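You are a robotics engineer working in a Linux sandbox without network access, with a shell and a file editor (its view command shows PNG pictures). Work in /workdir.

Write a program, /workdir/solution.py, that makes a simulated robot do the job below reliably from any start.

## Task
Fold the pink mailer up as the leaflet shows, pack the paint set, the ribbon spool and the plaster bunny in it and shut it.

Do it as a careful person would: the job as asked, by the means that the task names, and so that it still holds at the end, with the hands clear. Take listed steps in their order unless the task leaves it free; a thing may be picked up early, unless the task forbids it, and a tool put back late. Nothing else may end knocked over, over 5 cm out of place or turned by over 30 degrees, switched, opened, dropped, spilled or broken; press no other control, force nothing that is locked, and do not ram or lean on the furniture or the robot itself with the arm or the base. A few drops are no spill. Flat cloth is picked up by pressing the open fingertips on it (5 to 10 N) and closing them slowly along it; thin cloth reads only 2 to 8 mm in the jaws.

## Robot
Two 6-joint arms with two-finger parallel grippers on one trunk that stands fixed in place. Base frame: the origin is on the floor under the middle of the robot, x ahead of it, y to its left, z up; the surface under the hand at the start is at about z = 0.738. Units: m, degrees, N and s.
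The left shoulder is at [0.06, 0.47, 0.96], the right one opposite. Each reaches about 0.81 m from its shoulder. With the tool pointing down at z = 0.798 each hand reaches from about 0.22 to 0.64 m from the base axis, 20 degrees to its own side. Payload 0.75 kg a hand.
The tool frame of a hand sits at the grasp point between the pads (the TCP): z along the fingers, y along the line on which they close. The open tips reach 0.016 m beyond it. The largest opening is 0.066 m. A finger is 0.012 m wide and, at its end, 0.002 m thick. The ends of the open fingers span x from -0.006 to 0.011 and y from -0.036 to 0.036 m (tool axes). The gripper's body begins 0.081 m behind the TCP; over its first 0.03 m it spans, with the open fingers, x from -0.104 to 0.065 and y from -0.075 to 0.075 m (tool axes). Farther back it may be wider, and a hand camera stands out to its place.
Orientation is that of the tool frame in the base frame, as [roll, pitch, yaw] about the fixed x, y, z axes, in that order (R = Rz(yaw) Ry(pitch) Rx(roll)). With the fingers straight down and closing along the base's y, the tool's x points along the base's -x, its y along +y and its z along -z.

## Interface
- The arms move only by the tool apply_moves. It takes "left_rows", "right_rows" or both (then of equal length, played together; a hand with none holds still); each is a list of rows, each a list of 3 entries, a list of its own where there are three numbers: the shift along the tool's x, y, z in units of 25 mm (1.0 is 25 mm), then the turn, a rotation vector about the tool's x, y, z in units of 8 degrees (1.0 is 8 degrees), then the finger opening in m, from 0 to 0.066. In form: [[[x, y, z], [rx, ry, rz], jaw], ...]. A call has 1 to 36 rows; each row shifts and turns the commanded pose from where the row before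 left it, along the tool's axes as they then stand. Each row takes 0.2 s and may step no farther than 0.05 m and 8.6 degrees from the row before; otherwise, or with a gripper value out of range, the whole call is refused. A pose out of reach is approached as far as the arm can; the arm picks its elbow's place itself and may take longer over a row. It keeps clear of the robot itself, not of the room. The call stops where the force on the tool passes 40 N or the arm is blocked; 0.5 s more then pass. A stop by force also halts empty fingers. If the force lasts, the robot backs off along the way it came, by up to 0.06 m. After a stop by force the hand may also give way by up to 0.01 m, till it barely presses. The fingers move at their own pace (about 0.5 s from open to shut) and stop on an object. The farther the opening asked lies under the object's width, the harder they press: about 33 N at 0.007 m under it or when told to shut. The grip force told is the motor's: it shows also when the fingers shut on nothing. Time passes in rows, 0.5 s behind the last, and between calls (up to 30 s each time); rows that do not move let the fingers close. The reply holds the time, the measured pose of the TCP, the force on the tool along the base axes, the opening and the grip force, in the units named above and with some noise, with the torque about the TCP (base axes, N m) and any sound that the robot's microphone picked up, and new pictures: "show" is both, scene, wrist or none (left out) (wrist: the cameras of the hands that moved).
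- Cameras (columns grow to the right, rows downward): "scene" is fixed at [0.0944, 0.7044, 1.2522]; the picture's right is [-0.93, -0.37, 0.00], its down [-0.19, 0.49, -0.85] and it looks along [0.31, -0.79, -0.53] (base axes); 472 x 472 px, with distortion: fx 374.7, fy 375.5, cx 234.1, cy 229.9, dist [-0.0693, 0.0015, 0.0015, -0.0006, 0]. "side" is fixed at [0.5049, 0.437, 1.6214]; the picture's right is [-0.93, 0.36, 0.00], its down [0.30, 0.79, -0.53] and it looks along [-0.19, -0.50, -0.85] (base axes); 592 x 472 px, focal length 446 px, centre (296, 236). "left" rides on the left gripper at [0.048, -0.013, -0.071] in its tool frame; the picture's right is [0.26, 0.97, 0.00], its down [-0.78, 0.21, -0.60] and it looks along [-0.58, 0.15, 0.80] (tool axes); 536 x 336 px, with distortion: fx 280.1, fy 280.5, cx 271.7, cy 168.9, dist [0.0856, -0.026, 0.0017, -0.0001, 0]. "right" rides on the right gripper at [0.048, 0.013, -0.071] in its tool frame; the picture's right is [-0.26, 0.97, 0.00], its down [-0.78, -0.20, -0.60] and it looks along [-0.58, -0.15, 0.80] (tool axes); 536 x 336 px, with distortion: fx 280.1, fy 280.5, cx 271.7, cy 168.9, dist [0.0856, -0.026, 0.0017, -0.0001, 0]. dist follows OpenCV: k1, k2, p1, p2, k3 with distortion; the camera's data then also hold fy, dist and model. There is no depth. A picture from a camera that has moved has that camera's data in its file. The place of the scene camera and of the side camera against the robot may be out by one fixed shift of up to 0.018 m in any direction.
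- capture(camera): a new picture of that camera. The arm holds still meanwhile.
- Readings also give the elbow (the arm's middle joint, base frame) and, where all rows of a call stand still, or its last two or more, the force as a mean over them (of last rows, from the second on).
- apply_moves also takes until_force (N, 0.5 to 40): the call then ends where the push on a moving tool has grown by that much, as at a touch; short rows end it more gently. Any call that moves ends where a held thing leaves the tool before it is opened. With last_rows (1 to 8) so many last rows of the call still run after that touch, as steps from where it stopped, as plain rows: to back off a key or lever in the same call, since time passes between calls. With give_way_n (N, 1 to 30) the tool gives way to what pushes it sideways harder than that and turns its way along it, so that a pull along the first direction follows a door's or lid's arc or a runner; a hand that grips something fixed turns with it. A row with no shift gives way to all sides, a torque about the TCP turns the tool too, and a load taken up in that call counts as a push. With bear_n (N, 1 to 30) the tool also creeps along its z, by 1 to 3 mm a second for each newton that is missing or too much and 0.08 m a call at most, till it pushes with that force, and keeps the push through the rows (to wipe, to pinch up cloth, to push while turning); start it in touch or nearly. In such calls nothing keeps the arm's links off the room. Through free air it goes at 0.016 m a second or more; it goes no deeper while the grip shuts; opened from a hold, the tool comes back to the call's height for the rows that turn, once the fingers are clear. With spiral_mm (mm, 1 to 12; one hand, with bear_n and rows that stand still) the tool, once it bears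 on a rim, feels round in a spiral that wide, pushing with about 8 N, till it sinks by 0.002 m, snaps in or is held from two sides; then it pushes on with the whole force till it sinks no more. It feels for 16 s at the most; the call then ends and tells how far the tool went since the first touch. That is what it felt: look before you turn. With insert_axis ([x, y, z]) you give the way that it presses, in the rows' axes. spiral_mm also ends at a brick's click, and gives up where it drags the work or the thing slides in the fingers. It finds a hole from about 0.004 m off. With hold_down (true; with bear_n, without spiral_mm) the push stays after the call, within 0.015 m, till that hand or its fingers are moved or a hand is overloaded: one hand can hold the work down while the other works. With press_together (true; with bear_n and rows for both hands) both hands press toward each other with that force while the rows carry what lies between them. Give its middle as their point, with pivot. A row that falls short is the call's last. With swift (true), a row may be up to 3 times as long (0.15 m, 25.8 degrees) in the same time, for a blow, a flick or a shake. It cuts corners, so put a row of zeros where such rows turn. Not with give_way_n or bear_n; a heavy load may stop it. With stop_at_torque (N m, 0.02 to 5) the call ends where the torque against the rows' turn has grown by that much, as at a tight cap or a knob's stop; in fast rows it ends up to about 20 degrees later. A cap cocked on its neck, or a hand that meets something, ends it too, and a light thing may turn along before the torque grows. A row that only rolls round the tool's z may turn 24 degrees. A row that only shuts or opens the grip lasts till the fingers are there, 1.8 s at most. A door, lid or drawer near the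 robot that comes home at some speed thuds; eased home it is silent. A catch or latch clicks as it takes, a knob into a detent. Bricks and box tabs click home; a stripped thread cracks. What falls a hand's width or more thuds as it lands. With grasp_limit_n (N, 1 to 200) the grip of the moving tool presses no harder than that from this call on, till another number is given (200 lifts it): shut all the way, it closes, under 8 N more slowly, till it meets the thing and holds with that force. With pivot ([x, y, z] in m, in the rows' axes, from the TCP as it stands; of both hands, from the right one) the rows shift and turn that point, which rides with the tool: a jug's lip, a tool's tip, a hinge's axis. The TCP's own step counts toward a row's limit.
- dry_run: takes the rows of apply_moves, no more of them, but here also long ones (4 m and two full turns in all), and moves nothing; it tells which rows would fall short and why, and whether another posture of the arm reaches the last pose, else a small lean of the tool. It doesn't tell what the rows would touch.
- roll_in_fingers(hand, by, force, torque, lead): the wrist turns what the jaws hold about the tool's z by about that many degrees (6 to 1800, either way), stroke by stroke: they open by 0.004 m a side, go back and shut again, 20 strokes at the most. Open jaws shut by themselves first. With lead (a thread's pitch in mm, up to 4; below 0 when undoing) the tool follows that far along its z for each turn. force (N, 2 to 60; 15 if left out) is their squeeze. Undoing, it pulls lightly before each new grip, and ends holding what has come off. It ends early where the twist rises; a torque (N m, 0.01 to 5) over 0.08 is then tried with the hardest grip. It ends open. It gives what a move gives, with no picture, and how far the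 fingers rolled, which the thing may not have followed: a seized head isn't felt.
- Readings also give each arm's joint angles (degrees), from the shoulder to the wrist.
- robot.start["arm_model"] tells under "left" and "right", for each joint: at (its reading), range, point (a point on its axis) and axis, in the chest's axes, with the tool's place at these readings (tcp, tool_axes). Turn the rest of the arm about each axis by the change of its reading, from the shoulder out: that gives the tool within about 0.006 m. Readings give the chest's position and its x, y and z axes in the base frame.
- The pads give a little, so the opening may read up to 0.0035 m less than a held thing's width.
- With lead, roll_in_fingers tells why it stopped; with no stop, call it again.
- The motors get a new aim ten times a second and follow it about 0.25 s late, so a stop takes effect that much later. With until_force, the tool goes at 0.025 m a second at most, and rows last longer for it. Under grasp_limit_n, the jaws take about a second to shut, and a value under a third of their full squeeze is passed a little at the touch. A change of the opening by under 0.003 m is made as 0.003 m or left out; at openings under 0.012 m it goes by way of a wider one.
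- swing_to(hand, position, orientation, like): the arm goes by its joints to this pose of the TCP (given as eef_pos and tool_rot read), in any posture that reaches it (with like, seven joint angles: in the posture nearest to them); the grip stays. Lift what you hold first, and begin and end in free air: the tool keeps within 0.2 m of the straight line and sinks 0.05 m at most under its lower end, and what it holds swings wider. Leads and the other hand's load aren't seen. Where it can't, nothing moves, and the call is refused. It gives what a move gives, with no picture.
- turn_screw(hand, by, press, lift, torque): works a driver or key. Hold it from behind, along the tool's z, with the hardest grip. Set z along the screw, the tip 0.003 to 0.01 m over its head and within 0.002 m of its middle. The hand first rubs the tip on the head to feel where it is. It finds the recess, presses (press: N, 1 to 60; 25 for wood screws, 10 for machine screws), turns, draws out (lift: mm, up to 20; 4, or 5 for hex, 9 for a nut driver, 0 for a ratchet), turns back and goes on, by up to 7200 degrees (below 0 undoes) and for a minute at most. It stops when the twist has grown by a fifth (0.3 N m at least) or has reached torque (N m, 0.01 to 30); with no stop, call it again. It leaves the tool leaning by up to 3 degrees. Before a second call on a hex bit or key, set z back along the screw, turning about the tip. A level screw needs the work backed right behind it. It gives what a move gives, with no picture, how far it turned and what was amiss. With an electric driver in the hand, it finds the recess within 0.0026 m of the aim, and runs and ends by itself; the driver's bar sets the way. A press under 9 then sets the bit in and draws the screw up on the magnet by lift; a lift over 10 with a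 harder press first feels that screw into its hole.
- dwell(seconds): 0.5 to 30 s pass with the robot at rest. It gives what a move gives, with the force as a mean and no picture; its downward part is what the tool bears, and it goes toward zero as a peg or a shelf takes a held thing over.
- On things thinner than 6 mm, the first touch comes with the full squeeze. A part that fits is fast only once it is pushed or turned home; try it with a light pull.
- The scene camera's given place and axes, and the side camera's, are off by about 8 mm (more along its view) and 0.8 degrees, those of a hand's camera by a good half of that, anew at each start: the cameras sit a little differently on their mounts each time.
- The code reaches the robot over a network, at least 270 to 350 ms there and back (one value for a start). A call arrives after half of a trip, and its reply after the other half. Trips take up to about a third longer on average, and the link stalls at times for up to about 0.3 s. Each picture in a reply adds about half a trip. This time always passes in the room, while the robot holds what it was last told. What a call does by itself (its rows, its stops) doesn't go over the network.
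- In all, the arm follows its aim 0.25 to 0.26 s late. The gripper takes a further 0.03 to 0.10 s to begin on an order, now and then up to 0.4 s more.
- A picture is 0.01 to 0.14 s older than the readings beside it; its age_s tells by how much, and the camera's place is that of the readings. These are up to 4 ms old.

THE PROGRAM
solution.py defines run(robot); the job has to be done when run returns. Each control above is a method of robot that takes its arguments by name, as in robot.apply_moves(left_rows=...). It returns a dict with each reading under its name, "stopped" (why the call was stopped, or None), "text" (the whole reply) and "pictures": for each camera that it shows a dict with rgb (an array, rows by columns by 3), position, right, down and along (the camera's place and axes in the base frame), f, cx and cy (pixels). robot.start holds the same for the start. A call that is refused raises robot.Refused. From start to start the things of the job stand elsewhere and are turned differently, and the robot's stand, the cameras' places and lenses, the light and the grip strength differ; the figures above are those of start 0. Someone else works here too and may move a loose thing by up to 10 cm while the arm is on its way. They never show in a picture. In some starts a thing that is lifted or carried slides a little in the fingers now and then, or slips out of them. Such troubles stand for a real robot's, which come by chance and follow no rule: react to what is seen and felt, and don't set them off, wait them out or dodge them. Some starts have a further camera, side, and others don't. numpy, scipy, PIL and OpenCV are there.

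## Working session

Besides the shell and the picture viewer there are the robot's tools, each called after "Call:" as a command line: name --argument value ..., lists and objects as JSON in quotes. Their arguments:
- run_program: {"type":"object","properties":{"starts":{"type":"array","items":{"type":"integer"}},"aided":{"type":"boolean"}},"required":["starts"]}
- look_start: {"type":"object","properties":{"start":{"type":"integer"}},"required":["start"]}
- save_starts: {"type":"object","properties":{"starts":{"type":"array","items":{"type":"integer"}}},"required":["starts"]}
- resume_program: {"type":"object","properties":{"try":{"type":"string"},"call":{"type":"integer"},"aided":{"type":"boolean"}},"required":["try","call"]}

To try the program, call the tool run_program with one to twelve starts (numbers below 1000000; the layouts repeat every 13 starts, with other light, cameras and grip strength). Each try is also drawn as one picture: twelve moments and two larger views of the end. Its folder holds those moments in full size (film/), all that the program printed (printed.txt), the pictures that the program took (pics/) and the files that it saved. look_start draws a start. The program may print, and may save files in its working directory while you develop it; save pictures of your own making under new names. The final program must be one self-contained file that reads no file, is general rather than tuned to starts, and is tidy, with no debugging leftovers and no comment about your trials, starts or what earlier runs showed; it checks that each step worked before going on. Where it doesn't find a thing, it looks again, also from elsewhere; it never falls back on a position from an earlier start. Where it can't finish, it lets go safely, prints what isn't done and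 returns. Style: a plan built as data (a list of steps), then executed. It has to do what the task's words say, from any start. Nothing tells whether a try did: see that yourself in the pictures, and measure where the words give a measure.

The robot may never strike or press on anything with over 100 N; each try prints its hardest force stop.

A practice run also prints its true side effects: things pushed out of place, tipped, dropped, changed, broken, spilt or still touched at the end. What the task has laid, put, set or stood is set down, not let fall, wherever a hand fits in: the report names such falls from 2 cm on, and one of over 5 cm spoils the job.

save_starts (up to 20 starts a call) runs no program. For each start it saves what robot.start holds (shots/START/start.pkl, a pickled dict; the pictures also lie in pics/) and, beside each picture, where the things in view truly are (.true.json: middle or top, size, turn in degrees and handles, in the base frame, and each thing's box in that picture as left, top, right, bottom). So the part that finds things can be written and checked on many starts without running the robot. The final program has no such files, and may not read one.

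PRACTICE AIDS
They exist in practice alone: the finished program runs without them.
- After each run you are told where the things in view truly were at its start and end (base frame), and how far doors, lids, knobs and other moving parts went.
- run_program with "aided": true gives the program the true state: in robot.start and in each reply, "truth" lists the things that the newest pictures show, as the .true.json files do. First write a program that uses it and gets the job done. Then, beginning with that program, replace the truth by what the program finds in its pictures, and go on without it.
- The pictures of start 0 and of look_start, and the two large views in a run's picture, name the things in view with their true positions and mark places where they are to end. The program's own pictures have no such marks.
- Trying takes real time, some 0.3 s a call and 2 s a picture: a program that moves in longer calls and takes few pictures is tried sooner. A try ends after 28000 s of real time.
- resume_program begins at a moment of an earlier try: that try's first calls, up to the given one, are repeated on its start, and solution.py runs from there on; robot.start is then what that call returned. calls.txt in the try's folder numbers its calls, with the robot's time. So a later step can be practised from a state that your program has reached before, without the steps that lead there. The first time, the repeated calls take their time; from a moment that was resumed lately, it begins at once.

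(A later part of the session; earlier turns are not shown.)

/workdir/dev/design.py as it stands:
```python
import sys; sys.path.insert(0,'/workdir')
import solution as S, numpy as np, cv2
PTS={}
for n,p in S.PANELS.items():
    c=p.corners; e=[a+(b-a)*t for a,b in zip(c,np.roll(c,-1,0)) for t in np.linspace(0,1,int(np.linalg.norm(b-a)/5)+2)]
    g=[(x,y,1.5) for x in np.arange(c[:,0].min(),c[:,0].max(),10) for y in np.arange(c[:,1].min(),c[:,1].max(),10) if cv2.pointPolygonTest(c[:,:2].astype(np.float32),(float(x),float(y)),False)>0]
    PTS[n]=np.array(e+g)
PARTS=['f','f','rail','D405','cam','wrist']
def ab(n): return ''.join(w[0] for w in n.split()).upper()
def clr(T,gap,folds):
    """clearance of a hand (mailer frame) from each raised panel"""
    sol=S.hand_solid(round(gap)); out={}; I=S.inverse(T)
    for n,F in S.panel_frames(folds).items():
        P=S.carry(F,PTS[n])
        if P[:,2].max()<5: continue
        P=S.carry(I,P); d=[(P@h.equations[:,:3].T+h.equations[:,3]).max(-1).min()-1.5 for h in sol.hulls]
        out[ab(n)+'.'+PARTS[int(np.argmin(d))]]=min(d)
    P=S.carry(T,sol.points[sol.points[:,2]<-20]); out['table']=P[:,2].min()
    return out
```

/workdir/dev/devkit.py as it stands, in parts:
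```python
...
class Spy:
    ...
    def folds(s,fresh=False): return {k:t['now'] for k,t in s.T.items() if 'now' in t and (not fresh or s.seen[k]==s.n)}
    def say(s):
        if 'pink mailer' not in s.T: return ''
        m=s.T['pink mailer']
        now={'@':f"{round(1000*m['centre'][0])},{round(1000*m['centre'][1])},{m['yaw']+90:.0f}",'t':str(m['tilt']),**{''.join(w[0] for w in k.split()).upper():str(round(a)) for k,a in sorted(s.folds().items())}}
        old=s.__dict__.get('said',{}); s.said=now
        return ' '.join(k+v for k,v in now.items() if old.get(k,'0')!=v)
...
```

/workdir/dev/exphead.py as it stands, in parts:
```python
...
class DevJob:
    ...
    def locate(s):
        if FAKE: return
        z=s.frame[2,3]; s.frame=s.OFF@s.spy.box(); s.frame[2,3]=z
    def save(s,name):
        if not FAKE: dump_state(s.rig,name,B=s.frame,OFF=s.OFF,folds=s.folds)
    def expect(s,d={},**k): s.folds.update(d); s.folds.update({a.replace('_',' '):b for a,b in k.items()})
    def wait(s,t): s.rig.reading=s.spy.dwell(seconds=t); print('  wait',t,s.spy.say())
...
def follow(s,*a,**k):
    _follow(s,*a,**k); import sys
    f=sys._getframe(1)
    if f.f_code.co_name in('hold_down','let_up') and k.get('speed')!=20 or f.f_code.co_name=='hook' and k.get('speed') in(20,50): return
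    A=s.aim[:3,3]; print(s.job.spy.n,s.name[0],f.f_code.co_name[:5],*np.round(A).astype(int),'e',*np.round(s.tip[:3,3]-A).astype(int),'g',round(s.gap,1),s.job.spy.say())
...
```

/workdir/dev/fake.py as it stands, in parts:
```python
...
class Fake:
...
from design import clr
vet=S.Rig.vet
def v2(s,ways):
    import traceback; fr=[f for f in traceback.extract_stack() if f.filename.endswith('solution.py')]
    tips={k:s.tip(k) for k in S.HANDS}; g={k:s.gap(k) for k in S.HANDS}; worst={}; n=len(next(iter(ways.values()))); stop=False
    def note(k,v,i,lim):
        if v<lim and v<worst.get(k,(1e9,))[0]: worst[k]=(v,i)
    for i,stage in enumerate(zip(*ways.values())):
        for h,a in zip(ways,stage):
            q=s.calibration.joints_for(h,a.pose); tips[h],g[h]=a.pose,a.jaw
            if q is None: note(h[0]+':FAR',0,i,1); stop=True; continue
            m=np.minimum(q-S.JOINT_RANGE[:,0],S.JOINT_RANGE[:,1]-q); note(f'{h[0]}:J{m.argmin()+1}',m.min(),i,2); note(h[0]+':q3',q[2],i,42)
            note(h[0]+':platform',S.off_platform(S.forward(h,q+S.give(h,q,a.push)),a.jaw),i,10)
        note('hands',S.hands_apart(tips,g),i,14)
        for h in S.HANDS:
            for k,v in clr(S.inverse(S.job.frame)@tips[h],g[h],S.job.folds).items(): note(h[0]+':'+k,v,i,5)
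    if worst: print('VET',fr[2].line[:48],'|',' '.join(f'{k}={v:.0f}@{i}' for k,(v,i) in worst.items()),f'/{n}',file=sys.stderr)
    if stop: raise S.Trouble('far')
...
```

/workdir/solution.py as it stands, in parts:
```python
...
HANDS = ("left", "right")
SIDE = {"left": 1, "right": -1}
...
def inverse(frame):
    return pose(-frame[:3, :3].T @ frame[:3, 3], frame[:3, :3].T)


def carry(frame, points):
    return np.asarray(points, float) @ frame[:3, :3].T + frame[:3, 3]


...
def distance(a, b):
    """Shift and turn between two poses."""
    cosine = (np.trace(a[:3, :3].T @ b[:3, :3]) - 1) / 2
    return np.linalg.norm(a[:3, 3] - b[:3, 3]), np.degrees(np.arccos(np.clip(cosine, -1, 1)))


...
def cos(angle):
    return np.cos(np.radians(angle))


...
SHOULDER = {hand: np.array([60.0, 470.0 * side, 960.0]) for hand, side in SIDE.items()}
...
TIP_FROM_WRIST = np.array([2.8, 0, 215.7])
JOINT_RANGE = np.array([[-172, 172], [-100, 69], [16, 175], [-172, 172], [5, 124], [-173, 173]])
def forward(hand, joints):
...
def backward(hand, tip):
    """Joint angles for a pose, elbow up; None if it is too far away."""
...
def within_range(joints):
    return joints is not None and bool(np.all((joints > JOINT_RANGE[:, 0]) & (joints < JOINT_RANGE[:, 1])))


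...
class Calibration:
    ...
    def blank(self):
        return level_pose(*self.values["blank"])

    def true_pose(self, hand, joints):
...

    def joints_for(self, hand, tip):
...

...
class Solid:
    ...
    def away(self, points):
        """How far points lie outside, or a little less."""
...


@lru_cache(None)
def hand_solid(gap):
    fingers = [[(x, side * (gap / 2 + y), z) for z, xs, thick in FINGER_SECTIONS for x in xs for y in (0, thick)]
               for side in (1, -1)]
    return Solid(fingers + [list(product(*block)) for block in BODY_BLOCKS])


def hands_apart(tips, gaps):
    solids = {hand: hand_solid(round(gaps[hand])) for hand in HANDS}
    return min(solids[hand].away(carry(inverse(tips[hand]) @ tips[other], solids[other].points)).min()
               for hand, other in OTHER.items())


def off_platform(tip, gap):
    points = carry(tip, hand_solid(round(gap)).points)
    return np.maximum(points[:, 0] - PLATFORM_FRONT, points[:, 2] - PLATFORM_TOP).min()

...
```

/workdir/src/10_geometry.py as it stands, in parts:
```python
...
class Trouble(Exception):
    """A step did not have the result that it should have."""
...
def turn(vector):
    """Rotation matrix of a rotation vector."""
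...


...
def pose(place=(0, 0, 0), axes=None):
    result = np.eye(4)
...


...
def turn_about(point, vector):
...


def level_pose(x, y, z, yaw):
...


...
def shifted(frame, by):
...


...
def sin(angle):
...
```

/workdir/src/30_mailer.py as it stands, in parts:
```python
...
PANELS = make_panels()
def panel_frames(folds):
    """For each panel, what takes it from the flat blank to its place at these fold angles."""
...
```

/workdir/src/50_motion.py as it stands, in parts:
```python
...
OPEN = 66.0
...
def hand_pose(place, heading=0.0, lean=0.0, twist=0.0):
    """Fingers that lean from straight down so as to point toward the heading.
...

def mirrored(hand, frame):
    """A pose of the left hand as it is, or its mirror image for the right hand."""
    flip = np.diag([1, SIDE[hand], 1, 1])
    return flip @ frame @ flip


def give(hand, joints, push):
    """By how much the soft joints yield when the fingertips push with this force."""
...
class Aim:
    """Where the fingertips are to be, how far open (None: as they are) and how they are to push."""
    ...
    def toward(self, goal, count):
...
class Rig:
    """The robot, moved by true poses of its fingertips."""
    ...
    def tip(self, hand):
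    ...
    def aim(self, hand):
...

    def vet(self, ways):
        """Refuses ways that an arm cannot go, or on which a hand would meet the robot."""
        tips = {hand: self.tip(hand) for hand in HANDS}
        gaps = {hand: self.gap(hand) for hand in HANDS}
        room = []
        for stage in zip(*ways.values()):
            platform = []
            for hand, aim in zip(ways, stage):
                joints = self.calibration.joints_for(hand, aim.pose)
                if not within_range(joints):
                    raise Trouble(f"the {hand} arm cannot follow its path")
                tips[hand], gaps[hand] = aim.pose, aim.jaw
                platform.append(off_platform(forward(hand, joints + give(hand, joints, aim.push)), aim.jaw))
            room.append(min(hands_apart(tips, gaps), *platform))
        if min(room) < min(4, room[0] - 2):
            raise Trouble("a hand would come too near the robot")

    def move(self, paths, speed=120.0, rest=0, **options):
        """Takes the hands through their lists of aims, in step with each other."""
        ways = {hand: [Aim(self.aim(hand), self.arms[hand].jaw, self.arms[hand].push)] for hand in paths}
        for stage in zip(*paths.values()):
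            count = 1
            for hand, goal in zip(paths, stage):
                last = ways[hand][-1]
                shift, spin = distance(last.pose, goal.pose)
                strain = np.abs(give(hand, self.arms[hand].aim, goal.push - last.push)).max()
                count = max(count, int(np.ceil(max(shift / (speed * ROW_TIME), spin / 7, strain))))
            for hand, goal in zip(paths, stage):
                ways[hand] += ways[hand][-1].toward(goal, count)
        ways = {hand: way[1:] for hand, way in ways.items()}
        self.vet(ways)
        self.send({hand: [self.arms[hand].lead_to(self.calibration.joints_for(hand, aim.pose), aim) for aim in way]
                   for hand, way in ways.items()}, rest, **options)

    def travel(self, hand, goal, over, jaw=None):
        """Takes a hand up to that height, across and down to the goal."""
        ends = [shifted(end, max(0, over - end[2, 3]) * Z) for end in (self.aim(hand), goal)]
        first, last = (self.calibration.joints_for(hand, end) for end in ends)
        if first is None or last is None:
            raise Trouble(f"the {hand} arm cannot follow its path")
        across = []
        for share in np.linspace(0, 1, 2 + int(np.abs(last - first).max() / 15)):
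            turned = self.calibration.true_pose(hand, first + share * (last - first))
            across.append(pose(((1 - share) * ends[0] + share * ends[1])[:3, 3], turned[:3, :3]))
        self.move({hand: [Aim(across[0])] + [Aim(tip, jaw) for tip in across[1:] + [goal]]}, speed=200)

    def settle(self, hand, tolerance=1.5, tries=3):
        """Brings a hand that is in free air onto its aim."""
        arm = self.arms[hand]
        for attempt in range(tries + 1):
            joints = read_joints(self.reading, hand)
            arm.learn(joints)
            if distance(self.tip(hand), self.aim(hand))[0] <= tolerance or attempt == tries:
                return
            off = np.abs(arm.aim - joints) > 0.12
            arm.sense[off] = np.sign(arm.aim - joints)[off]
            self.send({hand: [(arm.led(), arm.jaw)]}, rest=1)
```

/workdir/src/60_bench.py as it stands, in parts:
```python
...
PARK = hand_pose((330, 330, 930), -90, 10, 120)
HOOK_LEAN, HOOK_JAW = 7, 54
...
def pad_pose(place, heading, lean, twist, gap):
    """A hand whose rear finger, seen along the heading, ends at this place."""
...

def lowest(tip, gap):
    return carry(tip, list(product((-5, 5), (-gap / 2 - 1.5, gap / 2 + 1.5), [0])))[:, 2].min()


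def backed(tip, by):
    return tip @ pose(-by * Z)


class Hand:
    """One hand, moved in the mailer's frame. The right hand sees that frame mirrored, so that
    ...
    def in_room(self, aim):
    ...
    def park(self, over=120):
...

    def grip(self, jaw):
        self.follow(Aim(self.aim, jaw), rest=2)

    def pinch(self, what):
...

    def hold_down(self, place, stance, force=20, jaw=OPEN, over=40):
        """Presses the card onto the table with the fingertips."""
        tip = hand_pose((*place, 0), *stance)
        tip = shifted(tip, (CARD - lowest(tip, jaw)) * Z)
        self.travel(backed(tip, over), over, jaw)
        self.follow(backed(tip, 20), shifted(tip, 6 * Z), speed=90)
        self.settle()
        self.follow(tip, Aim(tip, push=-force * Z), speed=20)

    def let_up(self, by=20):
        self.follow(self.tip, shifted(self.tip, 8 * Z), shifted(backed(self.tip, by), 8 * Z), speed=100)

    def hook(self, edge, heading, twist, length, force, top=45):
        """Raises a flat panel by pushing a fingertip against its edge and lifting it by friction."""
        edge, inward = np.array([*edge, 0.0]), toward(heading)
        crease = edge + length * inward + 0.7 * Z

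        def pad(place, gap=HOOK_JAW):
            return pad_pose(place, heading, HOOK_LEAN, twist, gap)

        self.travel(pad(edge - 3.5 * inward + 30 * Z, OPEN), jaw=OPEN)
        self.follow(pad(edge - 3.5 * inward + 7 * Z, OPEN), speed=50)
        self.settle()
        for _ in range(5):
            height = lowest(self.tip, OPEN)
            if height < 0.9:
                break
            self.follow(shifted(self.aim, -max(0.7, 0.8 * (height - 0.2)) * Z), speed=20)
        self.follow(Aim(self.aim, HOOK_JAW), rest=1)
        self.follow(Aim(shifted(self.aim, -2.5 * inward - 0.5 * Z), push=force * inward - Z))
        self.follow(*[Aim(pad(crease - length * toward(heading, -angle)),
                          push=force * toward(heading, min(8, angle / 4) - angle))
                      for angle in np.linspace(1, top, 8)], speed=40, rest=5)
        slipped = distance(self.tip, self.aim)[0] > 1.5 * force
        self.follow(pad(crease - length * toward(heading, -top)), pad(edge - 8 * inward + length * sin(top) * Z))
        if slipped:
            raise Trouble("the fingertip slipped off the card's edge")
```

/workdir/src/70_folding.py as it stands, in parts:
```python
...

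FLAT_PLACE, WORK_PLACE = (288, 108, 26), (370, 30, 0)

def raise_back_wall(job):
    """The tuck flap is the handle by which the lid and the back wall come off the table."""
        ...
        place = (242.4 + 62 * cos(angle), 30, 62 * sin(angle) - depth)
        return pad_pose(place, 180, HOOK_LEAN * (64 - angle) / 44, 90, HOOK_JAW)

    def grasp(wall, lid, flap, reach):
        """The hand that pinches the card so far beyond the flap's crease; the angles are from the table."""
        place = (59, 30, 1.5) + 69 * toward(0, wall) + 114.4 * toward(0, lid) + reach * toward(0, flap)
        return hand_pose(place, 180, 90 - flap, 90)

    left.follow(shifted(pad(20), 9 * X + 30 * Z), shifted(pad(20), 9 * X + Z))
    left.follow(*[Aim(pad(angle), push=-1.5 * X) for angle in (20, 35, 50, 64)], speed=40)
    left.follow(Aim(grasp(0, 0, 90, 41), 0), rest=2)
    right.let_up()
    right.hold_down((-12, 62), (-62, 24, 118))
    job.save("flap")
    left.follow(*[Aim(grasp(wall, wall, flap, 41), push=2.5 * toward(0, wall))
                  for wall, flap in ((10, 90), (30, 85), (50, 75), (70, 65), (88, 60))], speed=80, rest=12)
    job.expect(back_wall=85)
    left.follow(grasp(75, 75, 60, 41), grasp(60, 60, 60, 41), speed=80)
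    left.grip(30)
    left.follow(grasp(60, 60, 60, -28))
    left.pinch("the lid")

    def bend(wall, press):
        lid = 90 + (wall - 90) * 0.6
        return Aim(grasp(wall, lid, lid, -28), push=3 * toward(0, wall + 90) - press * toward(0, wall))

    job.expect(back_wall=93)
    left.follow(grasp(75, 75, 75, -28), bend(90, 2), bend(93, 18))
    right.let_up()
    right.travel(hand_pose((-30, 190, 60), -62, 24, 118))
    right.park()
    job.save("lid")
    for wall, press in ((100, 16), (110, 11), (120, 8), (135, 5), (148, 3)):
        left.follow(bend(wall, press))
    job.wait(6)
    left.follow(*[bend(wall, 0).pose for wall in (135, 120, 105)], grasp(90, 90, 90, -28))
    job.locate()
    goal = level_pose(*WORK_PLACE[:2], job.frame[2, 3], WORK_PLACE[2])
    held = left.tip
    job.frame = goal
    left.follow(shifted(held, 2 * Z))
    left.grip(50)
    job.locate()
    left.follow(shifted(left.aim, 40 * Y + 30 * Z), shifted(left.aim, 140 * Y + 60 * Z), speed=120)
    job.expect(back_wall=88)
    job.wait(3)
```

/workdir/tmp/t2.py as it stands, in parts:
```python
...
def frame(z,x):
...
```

```bash
cd /workdir
python3 - <<'E'
s=open('src/60_bench.py').read()
s=s.replace('''def lowest(''','''def tilted(tip, outward):
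    """The hand leaned about its fingertips toward its own side."""
    return turn_about(tip[:3, 3], -outward * X) @ tip


def lowest(''')
s=s.replace('''    def hook(self''','''    def crease(self, height):
        """Presses on until the fingertips are down at this height, and gives the crease time to set."""
        for _ in range(5):
            self.rig.wait(1.2)
            short = self.tip[2, 3] - height
            if short > 0.7:
                self.rig.press_on(self.name, min(3, 0.8 * short))
        self.rig.wait(2)
        if self.tip[2, 3] > height + 8:
            raise Trouble("the wall does not fold far enough")

    def hook(self''')
open('src/60_bench.py','w').write(s)
s=open('src/50_motion.py').read()
s=s.replace('''    def settle(self''','''    def wait(self, seconds):
        self.reading = self.robot.dwell(seconds=seconds)

    def press_on(self, hand, force):
        self.move({hand: [Aim(self.aim(hand), push=self.arms[hand].push - force * Z)]})

    def settle(self''')
open('src/50_motion.py','w').write(s)
s=open('src/70_folding.py').read()
a=s.index("    left.grip(30)")
s=s[:a]+'''    left.grip(30)
    left.follow(grasp(60, 60, 60, 0), on_lid(60, 60))
    left.pinch("the lid")

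    def bend(wall, press):
        return Aim(on_lid(wall, 90), push=(wall - 30) / 15 * toward(0, wall + 90) - press * toward(0, wall))

    job.expect(back_wall=93)
    left.follow(on_lid(75, 75), bend(90, 2), bend(94, 18))
    upright = left.tip[2, 3]
    right.let_up()
    right.travel(hand_pose((-30, 190, 60), -62, 24, 118))
    right.park()
    job.save("lid")
    left.follow(bend(100, 18), bend(115, 12), bend(135, 6), bend(OVERFOLD, 3), speed=30)
    left.crease(upright - 69 * (1 - sin(OVERFOLD)))
    left.follow(on_lid(130, 80), on_lid(110, 70), on_lid(90, 62))
    held = left.tip
    job.frame = level_pose(*WORK_PLACE[:2], job.frame[2, 3], WORK_PLACE[2])
    job.expect(back_wall=90, lid=-28, left_back_ear=-12, right_back_ear=-12)
    left.follow(shifted(held, 3 * Z))
    left.grip(40)
    left.follow(shifted(left.aim, 120 * Y + 20 * toward(0, 62)), speed=120)
    left.park(150)


def raise_front_wall(job):
    left, right = job.left, job.right
    job.locate()
    right.hold_down((0, 35), (-90, 35, 90), over=90)
    job.locate()
    left.travel(hand_pose((-100, 150, 90), 0, 0, 90), 90)
    left.hook((-127.5, 18), 0, 90, 68.5, 8)
    job.expect(front_wall=20)
    left.travel(tilted(hand_pose((-105, 130, 70), 0, 0, 90), 30))
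    right.let_up()
    right.hold_down((38, 40), (0, 18, 0), over=25)
    job.locate()
    job.save("front0")

    def pad(place, gap, lean=0):
        return tilted(pad_pose(place, 0, lean, 90, gap), 30)

    def scoop(angle, gap):
        place = (-59, 30, -16) + 68.5 * toward(180, angle)
        return Aim(pad(place, gap, max(0, HOOK_LEAN * (64 - angle) / 44)), gap, angle / 25 * X)

    def bend(angle):
        place = (-59, 30, 4) + 54 * toward(180, angle) + 2 * toward(180, angle - 90)
        return Aim(pad(place, 30), 30, (angle - 30) / 13 * toward(180, angle + 90))

    left.travel(shifted(scoop(20, 54).pose, -8 * X + 2 * Z), 50)
    left.follow(scoop(20, 54), scoop(35, 54), scoop(50, 48), scoop(65, 39), scoop(80, 30), speed=40)
    for angle in (95, 110, 125, 140, OVERFOLD):
        job.expect(front_wall=angle)
        left.follow(bend(angle), speed=30)
    left.crease(left.aim[2, 3])
    left.follow(*[bend(angle).pose for angle in (130, 110, 90, 78)], shifted(bend(78).pose, 40 * Z))
    job.expect(front_wall=88, left_front_ear=-12, right_front_ear=-12)
    left.park()
'''
s=s.replace('''    left.follow(shifted(pad(20), 9''','''    def on_lid(wall, lid):
        return shifted(grasp(wall, lid, lid, -26), 25 * Y) @ pose(axes=turn(-30 * Y))

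    left.follow(shifted(pad(20), 9''').replace("(370, 30, 0)","(382, 30, 0)\nOVERFOLD = 148")
open('src/70_folding.py','w').write(s)
s=open('dev/exphead.py').read()
s+='''_crease=Hand.crease
def crease(s,h):
    _crease(s,h); print('  crease',round(s.tip[2,3]-h,1),s.rig.arms[s.name].push,s.job.spy.say())
Hand.crease=crease
'''
open('dev/exphead.py','w').write(s)
E
cat > dev/exp.py <<'E'
STATE='018_start9/state_drag.pkl'
def body(job):
    job.right.let_up()
    raise_back_wall(job); job.save('back')
    raise_front_wall(job); job.save('front')
E
./mk
```

```text
calls 72 okVET left.follow(on_lid(75, 75), bend(90, 2), bend(94 | r:RLW.rail=4@0 l:L.f=-9@8 l:TF.f=-13@7 l:LLW.f=-3@9 /10
VET right.let_up() | l:L.f=-6@0 l:TF.f=-9@0 l:LLW.f=-3@0 r:RLW.rail=4@0 /6
VET right.travel(hand_pose((-30, 190, 60), -62, 24,  | l:L.f=-5@0 l:TF.f=-8@0 l:LLW.f=-3@0 r:RLW.rail=5@0 /6
VET right.park() | l:L.f=-5@0 l:TF.f=-8@0 l:LLW.f=-3@0 /11
VET left.follow(bend(100, 18), bend(115, 12), bend(1 | l:L.f=-8@2 l:TF.f=-13@4 l:LLW.f=-5@2 l:TF.rail=-1@12 /13
VET left.follow(on_lid(130, 80), on_lid(110, 70), on | l:TF.rail=-1@0 l:L.f=-11@2 l:TF.f=-12@2 l:LLW.f=-8@4 /10
VET left.follow(shifted(held, 3 * Z)) | l:L.f=-6@12 l:TF.f=-11@12 l:LLW.f=-4@12 l:q3=37@13 /14
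VET left.grip(40) | l:q3=37@0 /1
VET right.hold_down((0, 35), (-90, 35, 90), over=90) | r:RLW.rail=-8@4 r:BW.f=0@4 r:RBE.f=0@4 r:L.f=1@3 r:L.rail=-1@4 /5
VET right.hold_down((0, 35), (-90, 35, 90), over=90) | r:BW.f=-0@1 r:L.rail=-3@1 r:RBE.f=0@0 r:RLW.rail=-11@1 r:RBE.rail=-0@1 /5
VET left.travel(hand_pose((-100, 150, 90), 0, 0, 90) | r:BW.f=-0@0 r:L.rail=-3@0 r:RBE.rail=-0@0 r:RLW.rail=-11@0 /8
VET left.hook((-127.5, 18), 0, 90, 68.5, 8) | r:BW.f=-0@0 r:L.rail=-3@0 r:RBE.rail=-0@0 r:RLW.rail=-11@0 hands=14@4 /6
VET left.hook((-127.5, 18), 0, 90, 68.5, 8) | r:BW.f=-0@0 r:L.rail=-3@0 r:RBE.rail=-0@0 r:RLW.rail=-11@0 hands=14@2 /3
VET left.hook((-127.5, 18), 0, 90, 68.5, 8) | r:BW.f=-0@0 r:L.rail=-3@0 r:RBE.rail=-0@0 r:RLW.rail=-11@0 hands=14@1 /2
VET left.hook((-127.5, 18), 0, 90, 68.5, 8) | hands=14@0 r:BW.f=-0@0 r:L.rail=-3@0 r:RBE.rail=-0@0 r:RLW.rail=-11@0 /1
VET left.hook((-127.5, 18), 0, 90, 68.5, 8) | hands=14@0 r:BW.f=-0@0 r:L.rail=-3@0 r:RBE.rail=-0@0 r:RLW.rail=-11@0 /1
VET left.hook((-127.5, 18), 0, 90, 68.5, 8) | r:BW.f=-0@0 r:L.rail=-3@0 r:RBE.rail=-0@0 r:RLW.rail=-11@0 /5
VET left.hook((-127.5, 18), 0, 90, 68.5, 8) | r:BW.f=-0@0 r:L.rail=-3@0 r:RBE.rail=-0@0 r:RLW.rail=-11@0 hands=-1@7 /8
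VET left.hook((-127.5, 18), 0, 90, 68.5, 8) | hands=-1@3 r:BW.f=-0@0 r:L.rail=-3@0 r:RBE.rail=-0@0 r:RLW.rail=-11@0 /7
VET left.travel(tilted(hand_pose((-105, 130, 70), 0, | r:BW.f=-0@0 r:L.rail=-3@0 r:RBE.rail=-0@0 r:RLW.rail=-11@0 /10
VET right.let_up() | r:BW.f=-0@0 r:L.rail=-3@0 r:RBE.rail=-0@0 r:RLW.rail=-11@0 r:RBE.f=0@3 r:L.f=2@4 /5
VET right.hold_down((38, 40), (0, 18, 0), over=25) | r:BW.f=-6@4 r:L.f=-6@4 r:RBE.f=-3@1 r:RLW.rail=-6@4 r:RLW.f=-6@3 r:RLW.cam=-2@8 r:L.cam=-1@10 /19
VET right.hold_down((38, 40), (0, 18, 0), over=25) | r:L.cam=3@1 /5
VET left.travel(shifted(scoop(20, 54).pose, -8 * X + | r:L.cam=3@0 /6
VET left.follow(scoop(20, 54), scoop(35, 54), scoop( | l:FW.f=-3@3 r:L.cam=3@0 hands=-1@10 /11
VET left.follow(bend(angle), speed=30) | hands=-4@2 r:L.cam=3@0 l:FW.f=1@2 /3
VET left.follow(bend(angle), speed=30) | hands=-3@1 r:L.cam=3@0 l:FW.f=2@2 /3
VET left.follow(bend(angle), speed=30) | hands=-2@0 r:L.cam=3@0 l:FW.f=3@2 /3
VET left.follow(bend(angle), speed=30) | hands=-1@2 r:FW.f=4@0 r:L.cam=3@0 l:FW.f=3@2 /3
VET left.follow(bend(angle), speed=30) | hands=-1@0 l:LLW.rail=2@1 r:FW.f=4@0 r:L.cam=3@0 l:FW.f=3@1 l:L.rail=4@1 /2
VET left.follow(*[bend(angle).pose for angle in (130 | hands=-4@6 r:FW.f=4@0 r:L.cam=3@0 l:FW.f=5@2 /12
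VET left.park() | hands=8@0 r:L.cam=3@0 /10
```

```bash
cd /workdir && python3 - <<'E'
s=open('src/30_mailer.py').read()
s+='''

@lru_cache(None)
def panel_points(name):
    """Points along a panel's edges and over its face, in the flat blank."""
    corners = PANELS[name].corners
    rim = np.vstack([np.linspace(a, b, int(np.linalg.norm(b - a) / 7) + 1, endpoint=False)
                     for a, b in zip(corners, np.roll(corners, -1, 0))])
    middle = corners.mean(0)
    return np.vstack([rim] + [middle + share * (rim[::skip] - middle) for share, skip in ((0.7, 2), (0.4, 4), (0.1, 12))])


def card_points(folds):
    """Points all over the mailer at these fold angles."""
    return np.vstack([carry(frame, panel_points(name)) for name, frame in panel_frames(folds).items()])
'''
open('src/30_mailer.py','w').write(s)
s=open('src/50_motion.py').read()
a=s.index("    def vet(self"); b=s.index("    def move(self")
s=s[:a]+'''    def room(self, aims, obstacles=None):
        """How far the hands at these aims keep from the robot and the obstacles."""
        tips = {hand: aims[hand].pose if hand in aims else self.tip(hand) for hand in HANDS}
        gaps = {hand: aims[hand].jaw if hand in aims else self.gap(hand) for hand in HANDS}
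        room = [hands_apart(tips, gaps)]
        for hand, aim in aims.items():
            joints = self.calibration.joints_for(hand, aim.pose)
            if not within_range(joints):
                return -np.inf
            room.append(off_platform(forward(hand, joints + give(hand, joints, aim.push)), aim.jaw))
            if obstacles is not None:
                room.append(hand_solid(round(aim.jaw)).away(carry(inverse(aim.pose), obstacles)).min())
        return min(room)

    def vet(self, ways):
        """Refuses ways that an arm cannot go, or on which a hand would meet the robot."""
        room = [self.room(dict(zip(ways, stage))) for stage in zip(*ways.values())]
        if not min(room) > min(3, room[0] - 3):
            raise Trouble("an arm cannot follow its path")

'''+s[b:]
a=s.index("    def travel(self"); b=s.index("    def wait(self")
s=s[:a]+'''    def leg(self, hand, start, end):
        """Aims along a straight line on which the wrist turns as its joints would have it."""
        first, last = (self.calibration.joints_for(hand, aim.pose) for aim in (start, end))
        if first is None or last is None:
            return [end]
        count = 1 + int(max(np.abs(last - first).max() / 7, distance(start.pose, end.pose)[0] / 20))
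        aims = start.toward(end, count)
        if distance(start.pose, end.pose)[1] > 60:
            for aim, joints in zip(aims, np.linspace(first, last, count + 1)[1:]):
                aim.pose[:3, :3] = self.calibration.true_pose(hand, joints)[:3, :3]
        return aims

    def travel(self, hand, goal, jaw, obstacles):
        """Takes a hand to the goal by the shortest of a few ways round that keeps clear."""
        start, end = Aim(self.aim(hand), max(self.arms[hand].jaw, self.gap(hand))), Aim(goal, jaw)

        def exits(tip):
            places = [tip, *(shifted(tip, by * Z) for by in (30, 80, 160)), *(backed(tip, by) for by in (40, 110))]
            return places + [shifted(place, (-30, 110 * SIDE[hand], 0)) for place in places[:4]]

        def length(ends):
            return np.linalg.norm(np.diff([tip[:3, 3] for tip in (start.pose, *ends, goal)], axis=0), axis=1).sum()

        def wanted(aim):
            return min(14, *(room - 2 + 0.1 * distance(aim.pose, near.pose)[0] for near, room in tight))

        tight = [(aim, self.room({hand: aim}, obstacles)) for aim in (start, end)]
        for slack in (0, 8):
            for out, back in sorted(product(exits(start.pose), exits(goal)), key=length):
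                corners = [start, Aim(out, start.jaw), Aim(back, jaw), end]
                legs = [self.leg(hand, *pair) for pair in zip(corners, corners[1:])]
                if all(self.room({hand: aim}, obstacles) > wanted(aim) - slack for aim in corners + sum(legs, [])):
                    return self.move({hand: [Aim(aim.pose) for aim in legs[0]] + legs[1] + legs[2]}, speed=200)
        raise Trouble(f"the {hand} hand finds no clear way")

'''+s[b:]
s=s.replace('''def mirrored(''','''def backed(tip, by):
    return tip @ pose(-by * Z)


def mirrored(''')
open('src/50_motion.py','w').write(s)
s=open('src/60_bench.py').read()
s=s.replace('''def backed(tip, by):
    return tip @ pose(-by * Z)


''','')
a=s.index("    def travel(self"); b=s.index("    def grip(self")
s=s[:a]+'''    def travel(self, goal, jaw=OPEN):
        self.rig.travel(self.name, self.in_room(goal).pose, jaw, self.job.obstacles())

    def settle(self):
        self.rig.settle(self.name)

    def park(self):
        self.rig.travel(self.name, mirrored(self.name, PARK), OPEN, self.job.obstacles())

'''+s[b:]
s=s.replace("force=20, jaw=OPEN, over=40)","force=20, jaw=OPEN)").replace('''        self.travel(backed(tip, over), over, jaw)
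        self.follow(backed(tip, 20), shifted(tip, 6 * Z), speed=90)
''','''        self.travel(shifted(tip, 18 * Z), jaw)
        self.follow(shifted(tip, 6 * Z), speed=40)
''').replace("30 * Z, OPEN), jaw=OPEN)","25 * Z, OPEN))")
s=s.replace('''    def let_up(self, by=20):
        self.follow(self.tip, shifted(self.tip, 8 * Z), shifted(backed(self.tip, by), 8 * Z), speed=100)''','''    def let_up(self):
        self.follow(self.tip, shifted(self.tip, 15 * Z), speed=100)''')
open('src/60_bench.py','w').write(s)
s=open('dev/exphead.py').read()
s=s.replace("    def save(","    def obstacles(s): return carry(s.frame,card_points(s.folds))\n    def save(")
open('dev/exphead.py','w').write(s)
E
cat >> dev/design.py <<'E'
from solution import *
from scipy.optimize import differential_evolution
FRAME=[level_pose(382,30,739,0)]
def margins(hands,folds,touch={}):
    """hands: name -> (pose in the hand's own mirrored frame, gap, push)"""
    B=FRAME[0]; out={}; tips={}; g={}
    for h,(T,gap,push) in hands.items():
        T=mirrored(h,T); tips[h],g[h]=B@T,gap; q=backward(h,tips[h])
        if q is None: out[h[0]+':far']=-40-(np.linalg.norm(carry(tips[h],-TIP_FROM_WRIST)-SHOULDER[h])-600); continue
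        m=np.minimum(q-JOINT_RANGE[:,0],JOINT_RANGE[:,1]-q); out[f'{h[0]}:J{m.argmin()+1}']=2*m.min(); out[h[0]+':q3']=q[2]-32
        out[h[0]+':platform']=off_platform(forward(h,q+give(h,q,B[:3,:3]@(np.array([1,SIDE[h],1])*push))),gap)-6
        for k,v in clr(T,gap,folds).items():
            if k!='table' and not (k.endswith('.f') and k[:-2] in touch.get(h,())): out[h[0]+':'+k]=v
        out[h[0]+':table']=carry(T,hand_solid(round(gap)).points[hand_solid(round(gap)).points[:,2]<-50])[:,2].min()-3
    if len(hands)>1: out['hands']=hands_apart(tips,g)-4
    return out
def worst(stages):
    w={}
    for i,st in enumerate(stages):
        for k,v in margins(*st).items():
            if v<w.get(k,(1e9,))[0]: w[k]=(v,i)
    return w
def show(stages,n=6): print('  '.join(f'{k}={v:.0f}@{i}' for k,(v,i) in sorted(worst(stages).items(),key=lambda e:e[1])[:n]))
def optimise(make,bounds,extra=lambda x:0,it=22,pop=7,seed=0):
    def cost(x):
        v=np.array([v for v,_ in worst(make(*x)).values()]); return 3*np.log(np.exp(-np.minimum(v,22)/3).sum())+extra(x)
    r=differential_evolution(cost,bounds,maxiter=it,popsize=pop,seed=seed,polish=False,tol=0); x=np.round(r.x); print(x.astype(int).tolist(),round(-r.fun,1),end='  '); show(make(*x)); return x
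def holder(u,v,heading,lean,flip=0,jaw=66,f=20):
    T=hand_pose((u,v,0),heading,lean,heading+180*flip); return shifted(T,(3-lowest(T,jaw))*Z),jaw,-f*Z
E
sed -i 's/np.arange(c\[:,0\].min(),c\[:,0\].max(),10) for y in np.arange(c\[:,1\].min(),c\[:,1\].max(),10)/np.arange(c[:,0].min(),c[:,0].max(),16) for y in np.arange(c[:,1].min(),c[:,1].max(),16)/' dev/design.py
cat src/[1-7]* dev/devkit.py dev/exphead.py dev/exp.py > solution.py
cat > tmp/d1.py <<'E'
import sys; sys.path.insert(0,'/workdir/dev')
from design import *
F={'back wall':90,'lid':-22,'left back ear':-10,'right back ear':-10}
job=sys.argv[1]
if job=='a':
  for flip in (0,1):
    def hookst(u,v,hd,lean,hv):
        return [({'right':holder(u,v,hd,lean,flip),'left':(pad_pose((-59-68.5*cos(a)-4*(a==0),hv,68.5*sin(a)),0,7,90,66 if a==0 else 54),66 if a==0 else 54,0*Z)},{**F,'front wall':a},{'left':['FW']}) for a in (0,45)]
    optimise(hookst,[(-40,45),(-20,70),(-150,20),(0,45),(-60,70)],lambda x:0.5*max(0,abs(x[1]+x[4])-35))
else:
  for flip in (0,1):
    def over(u,v,hd,lean,hv,tilt,fl):
        return [({'right':holder(u,v,hd,lean,flip),'left':(tilted(pad_pose((-59-54*cos(a),hv,4+54*sin(a)),0,fl*(a>60),90,g),tilt),g,0*Z)},{**F,'front wall':a},{'left':['FW']}) for a,g in ((25,54),(95,26),(125,20),(152,20))]
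    optimise(over,[(0,50),(-20,70),(-150,20),(0,45),(-30,70),(0,45),(0,25)],lambda x:0.3*max(0,abs(x[1]+x[4])-65))
E
export OMP_NUM_THREADS=1; time (python3 tmp/d1.py a > tmp/a.txt & python3 tmp/d1.py b; wait; cat tmp/a.txt)
```

```text
[43, 6, -7, 21, 62, 41, 17] -2.9  r:L.cam=2@0  r:FW.f=2@2  hands=2@1  l:LFE.f=4@2  r:BW.f=5@0  l:J6=15@1
[3, 32, -50, 4, 33, 38, 15] -8.7  r:FW.f=-8@2  r:BW.f=-3@0  r:L.f=-3@0  hands=3@1  r:RLW.rail=6@0  l:J5=10@1
[8, 68, -70, 41, -35] -0.7  hands=1@0  r:RLW.rail=3@0  r:RBE.f=6@0  r:BW.f=8@0  r:RFE.rail=11@1  r:FW.f=18@1
[12, 24, -64, 44, 11] -1.1  hands=1@0  r:BW.f=5@0  r:L.f=5@0  r:RLW.rail=7@0  r:FW.rail=9@1  r:J5=9@0
real	0m37.986s
user	0m47.601s
sys	0m0.205s
```

```bash
cd /workdir
cat > tmp/d1.py <<'E'
import sys; sys.path.insert(0,'/workdir/dev')
from design import *
F={'back wall':90,'lid':-52,'tuck flap':40,'left back ear':-10,'right back ear':-10}
job=sys.argv[1]
if job=='a':
  for flip in (0,1):
    def hookst(u,v,hd,lean,hv):
        return [({'right':holder(u,v,hd,lean,flip,50),'left':(pad_pose((-59-68.5*cos(a)-4*(a==0),hv,68.5*sin(a)),0,7,90,66 if a==0 else 54),66 if a==0 else 54,0*Z)},{**F,'front wall':a},{'left':['FW']}) for a in (0,45)]
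    optimise(hookst,[(-40,45),(-20,70),(-150,20),(0,45),(-60,70)],lambda x:0.5*max(0,abs(x[1]+x[4])-30),it=35)
  FRAME[0]=level_pose(315,100,739,22)
  for flip in (0,1):
    def tent(u,v,hd,lean):
        return [({'right':holder(u,v,hd,lean,flip,60,25),'left':(tilted(hand_pose((59,10,1.5)+69*toward(0,a)+114.4*toward(0,b)+15*toward(0,c),180,90-c,90),20),3,0*Z)},{'back wall':a,'lid':b-a,'tuck flap':c-b},{'left':['TF','L']}) for a,b,c in ((85,92,70),(120,40,70),(152,52,70))]
    optimise(tent,[(-55,45),(-20,70),(-150,20),(0,45)],lambda x:0.5*max(0,x[1]-35))
else:
  for flip in (0,1):
    def over(u,v,hd,lean,hv,tilt,fl):
        return [({'right':holder(u,v,hd,lean,flip,50),'left':(tilted(pad_pose((-59-54*cos(a),hv,4+54*sin(a)),0,fl*(a>60),90,g),tilt),g,0*Z)},{**F,'front wall':a},{'left':['FW','LFE']}) for a,g in ((25,54),(95,26),(125,20),(152,20))]
    optimise(over,[(10,50),(-20,70),(-100,20),(-15,45),(-30,70),(0,45),(0,25)],lambda x:0.3*max(0,abs(x[1]+x[4])-60),it=45)
E
export OMP_NUM_THREADS=1; time (python3 tmp/d1.py a > tmp/a.txt & python3 tmp/d1.py b; wait; cat tmp/a.txt)
```

```text
[36, 16, -1, 13, 56, 45, 10] -1.1  hands=6@2  r:FW.f=6@3  r:L.f=8@0  r:BW.f=8@0  r:J2=17@0  r:RLW.f=18@0
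[29, 23, 0, 7, 42, 45, 14] -0.9  hands=2@2  r:FW.f=5@3  r:L.f=8@0  r:BW.f=8@0  r:FW.cam=11@1  r:RLW.f=12@0
[5, -8, -88, 23, 38] 0.2  hands=3@0  r:L.rail=4@0  r:BW.f=4@0  r:RLW.rail=14@0  l:platform=18@0  r:RBE.wrist=30@0
[41, 34, -90, 5, -12] -8.2  r:L.rail=-8@0  hands=-2@0  r:RLW.cam=3@0  r:BW.f=5@0  r:q3=14@0  r:J2=14@0
[-55, 35, -67, 40] 10.3  r:BW.f=15@2  r:L.f=16@2  r:platform=17@0  r:RLW.f=20@2  r:table=21@0  r:RBE.f=22@2
[-55, 31, -67, 45] 10.4  r:L.f=16@2  r:BW.f=16@2  r:platform=17@0  r:table=20@0  r:RLW.f=20@2  r:RBE.f=23@2
real	1m12.102s
user	1m41.161s
sys	0m0.141s
```

```bash
cd /workdir && python3 - <<'E'
s=open('dev/design.py').read()
a=s.index("def optimise"); b=s.index("def holder")
s=s[:a]+'''def optimise(make,x0,extra=lambda x:0,sd=10,it=22,n=24,seed=0):
    rng=np.random.default_rng(seed); m=np.array(x0,float); C=np.eye(len(m))*np.square(sd); best=(1e9,m)
    def cost(x):
        v=np.array([v for v,_ in worst(make(*x)).values()]); return 2*np.log(np.exp(-v/2).sum()+np.exp(-11))+extra(x)
    for _ in range(it):
        xs=rng.multivariate_normal(m,C,n); c=np.array([cost(x) for x in xs]); o=np.argsort(c)[:n//4]
        if c[o[0]]<best[0]: best=c[o[0]],xs[o[0]]
        d=xs[o]-m; C=0.7*C+0.3*d.T@d/len(o); m=xs[o].mean(0)
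    x=np.round(best[1]); print(x.astype(int).tolist(),round(-best[0],1),end='  '); show(make(*x)); return x
'''+s[b:]
open('dev/design.py','w').write(s)
E
cat > tmp/d1.py <<'E'
import sys; sys.path.insert(0,'/workdir/dev')
from design import *
F={'back wall':88,'lid':-52,'tuck flap':40,'left back ear':-10,'right back ear':-10}
job=sys.argv[1]
if job=='a':
  for flip,x0 in ((0,(0,25,-90,25,20)),(1,(0,25,-90,20,20)),(0,(38,20,-10,5,20)),(1,(38,20,-10,5,20))):
    def hookst(u,v,hd,lean,hv):
        return [({'right':holder(u,v,hd,lean,flip,50),'left':(pad_pose((-59-68.5*cos(a)-4*(a==0),hv,68.5*sin(a)),0,7,-90,66 if a==0 else 54),66 if a==0 else 54,0*Z)},{**F,'front wall':a},{'left':['FW']}) for a in (0,45)]
    optimise(hookst,x0,lambda x:0.5*max(0,abs(x[1]+x[4])-40))
else:
  for flip in (0,1):
    def over(u,v,hd,lean,hv,tilt,fl):
        return [({'right':holder(u,v,hd,lean,flip,50),'left':(tilted(pad_pose((-59-54*cos(a),hv,4+54*sin(a)),0,fl*(a>60),-90,g),tilt),g,0*Z)},{**F,'front wall':a},{'left':['FW','LFE']}) for a,g in ((25,54),(95,26),(125,20),(150,20))]
    optimise(over,(33,20,0,8,45,30,10),lambda x:0.3*max(0,abs(x[1]+x[4])-65),it=35)
E
export OMP_NUM_THREADS=1; time (python3 tmp/d1.py a > tmp/a.txt & python3 tmp/d1.py b; wait; cat tmp/a.txt)
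```

```text
[34, 18, 0, 10, 48, 51, 15] 4.8  hands=7@2  r:FW.f=7@3  r:BW.f=10@0  r:L.f=10@0  l:table=11@0  r:J2=15@0
[34, 29, 0, 9, 36, 51, 14] 4.4  hands=6@2  r:FW.f=8@3  r:BW.f=8@0  r:L.f=8@0  r:FW.cam=9@1  l:table=11@0
[6, 38, -87, 22, -1] 1.6  r:RLW.rail=3@0  hands=4@1  r:L.rail=5@0  r:BW.f=5@0  r:RBE.f=7@0  l:platform=18@0
[18, 71, -71, 46, -31] 4.6  hands=7@0  r:RBE.f=7@0  r:BW.f=8@0  r:RFE.rail=11@1  r:RLW.f=13@0  r:table=18@0
[42, 22, -20, 15, 18] -9.2  hands=-8@0  r:BW.f=-7@0  r:L.f=-6@0  r:RLW.f=13@0  l:platform=18@0  r:RBE.f=20@0
[34, 21, 1, 3, 18] -4.5  hands=-4@0  r:L.D405=-0@0  r:BW.f=0@0  r:q3=4@0  r:J2=5@0  r:RLW.f=9@0
real	0m26.679s
user	0m41.554s
sys	0m0.070s
```

```bash
cd /workdir && cat > src/70_folding.py <<'E'


# ---------------------------------------------------------------- folding

FLAT_PLACE, WORK_PLACE = (288, 108, 26), (382, 30, 0)
OVERFOLD = 148
TUCK_GRIP = 22


def tuck_grasp(wall, lid, flap, reach=TUCK_GRIP, outward=20):
    """The hand that pinches the tuck flap so far from its crease; the angles are from the table."""
    place = (59, 20, 1.5) + 69 * toward(0, wall) + 114.4 * toward(0, lid) + reach * toward(0, flap)
    return hand_pose(place, 180, 90 - flap, 90) @ pose(axes=turn(-outward * Y))


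def raise_back_wall(job):
    """The tuck flap is the handle by which the lid and the back wall come off the table."""
    left, right = job.left, job.right
    right.hold_down((160, 48), (-34, 45, 146))
    job.locate()
    left.hook((304.5, 0), 180, 90, 62, 8)

    def pad(angle, depth=18):
        place = (242.4 + 62 * cos(angle), 10, 62 * sin(angle) - depth)
        return pad_pose(place, 180, HOOK_LEAN * (64 - angle) / 44, 90, HOOK_JAW)

    left.follow(shifted(pad(20), 9 * X + 30 * Z), shifted(pad(20), 9 * X + Z))
    left.follow(*[Aim(pad(angle), push=-1.5 * X) for angle in (20, 35, 50, 64)],
                Aim(tuck_grasp(0, 0, 90, 41, 0), 14), tuck_grasp(0, 0, 90), speed=40)
    left.pinch("the tuck flap")
    right.let_up()
    left.carry_to(shifted(job.frame, (32, -5, 0)))
    right.hold_down((-52, 33), (-67, 40, -67), 25)
    job.locate()
    job.save("flap")
    left.follow(*[Aim(tuck_grasp(wall, wall, flap), push=2.5 * toward(0, wall))
                  for wall, flap in ((10, 90), (30, 85), (50, 80), (70, 75), (88, 70))], speed=80, rest=8)
    left.follow(*[tuck_grasp(*angles) for angles in ((70, 70, 70), (52, 50, 65), (48, 25, 55))], speed=80)
    for wall, lid, force in ((65, 20, 4), (90, 25, 5), (120, 40, 6), (OVERFOLD, 52, 9)):
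        left.follow(Aim(tuck_grasp(wall, lid, 65), push=-force * toward(0, lid)), speed=40)
    left.crease(-toward(0, 52))
    left.follow(*[tuck_grasp(*angles) for angles in ((130, 44, 65), (110, 37, 65), (88, 32, 65))])
    job.expect(back_wall=88, lid=-56, tuck_flap=33, left_back_ear=-12, right_back_ear=-12)
    right.let_up()
    right.park()
    left.carry_to(level_pose(*WORK_PLACE[:2], job.frame[2, 3], WORK_PLACE[2]))
    left.grip(40)
    left.park()


def raise_front_wall(job):
    left, right = job.left, job.right
    job.locate()
    right.hold_down((18, 71), (-71, 46, 109), 25, 50)
    job.locate()
    left.hook((-127.5, -31), 0, -90, 68.5, 8)
    job.expect(front_wall=20)

    def pad(place, gap, lean):
        return tilted(pad_pose(place, 0, lean, -90, gap), 50)

    def scoop(angle, gap):
        place = (-59, 48, -15) + 68.5 * toward(180, angle)
        return Aim(pad(place, gap, 7), gap, angle / 20 * X - angle / 12 * toward(180, angle))

    def bend(angle):
        place = (-59, 48, 4) + 54 * toward(180, angle) + 2 * toward(180, angle - 90)
        return Aim(pad(place, 20, 15), 20, (angle - 30) / 13 * toward(180, angle + 90))

    left.travel(shifted(scoop(20, 54).pose, (-8, 20, 30)), 54)
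    right.let_up()
    right.hold_down((35, 18), (0, 10, 0), 25)
    job.locate()
    job.save("front0")
    left.follow(shifted(scoop(20, 54).pose, -8 * X + 2 * Z))
    left.follow(scoop(20, 54), scoop(35, 54), scoop(50, 45), scoop(65, 33), scoop(80, 24), speed=40)
    for angle in (95, 110, 125, 140, OVERFOLD):
        job.expect(front_wall=angle)
        left.follow(bend(angle), speed=30)
    left.crease(toward(180, OVERFOLD + 90))
    left.follow(*[bend(angle).pose for angle in (130, 110, 90, 78)], shifted(bend(78).pose, 40 * Z))
    job.expect(front_wall=88, left_front_ear=-12, right_front_ear=-12)
    left.park()
E
python3 - <<'E'
s=open('src/60_bench.py').read()
a=s.index("    def crease("); b=s.index("    def hook(")
s=s[:a]+'''    def crease(self, direction):
        """Presses on that way until the fingertips are at their aim, and gives the crease time to set."""
        push = self.job.frame[:3, :3].T @ self.rig.arms[self.name].push * self.flip
        for _ in range(4):
            short = (self.aim - self.tip)[:3, 3] @ direction
            push = push + np.clip(0.6 * short, 0, 3) * direction
            self.follow(Aim(self.aim, push=push), rest=6)
        if (self.aim - self.tip)[:3, 3] @ direction > 8:
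            raise Trouble("the wall does not fold far enough")

    def carry_to(self, frame):
        """Slides the mailer to that place by what the fingers pinch."""
        held = self.tip
        self.job.frame = frame
        self.follow(held, speed=80)

'''+s[b:]
open('src/60_bench.py','w').write(s)
s=open('dev/exphead.py').read()
s=s[:s.index("_crease=")]
open('dev/exphead.py','w').write(s)
s=open('dev/fake.py').read()
s=s.replace("        for h in S.HANDS:\n            for k,v in clr","        for h in list(ways)[:1]:\n            for k,v in clr").replace("note(h[0]+':'+k,v,i,5)","note(h[0]+':'+k,v,i,3)").replace("i,14)","i,9)")
s=s.replace("    if worst: print(","    key={k:round(v/3) for k,(v,i) in worst.items()}; new=key!=LAST[0]; LAST[0]=key\n    if worst and new: print(").replace("vet=S.Rig.vet","LAST=[0]")
open('dev/fake.py','w').write(s)
E
time ./mk
```

```text
calls 34 
s
    ~~~~~~~^^^^^^^^^^
  File "/workdir/solution.py", line 825, in follow
    self.rig.move(paths, speed, rest, **options)
    ~~~~~~~~~~~~~^^^^^^^^^^^^^^^^^^^^^^^^^^^^^^^
  File "/workdir/solution.py", line 705, in move
    self.vet(ways)
    ~~~~~~~~^^^^^^
  File "/workdir/dev/fake.py", line 36, in v2
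    if stop: raise S.Trouble('far')
             ^^^^^^^^^^^^^^^^^^^^^^
solution.Trouble: farVET left.carry_to(level_pose(*WORK_PLACE[:2], job.fr | l:q3=35@4 l:FAR=0@5 l:TF.f=-10@8 /10

real	0m1.237s
user	0m1.338s
sys	0m0.090s
```

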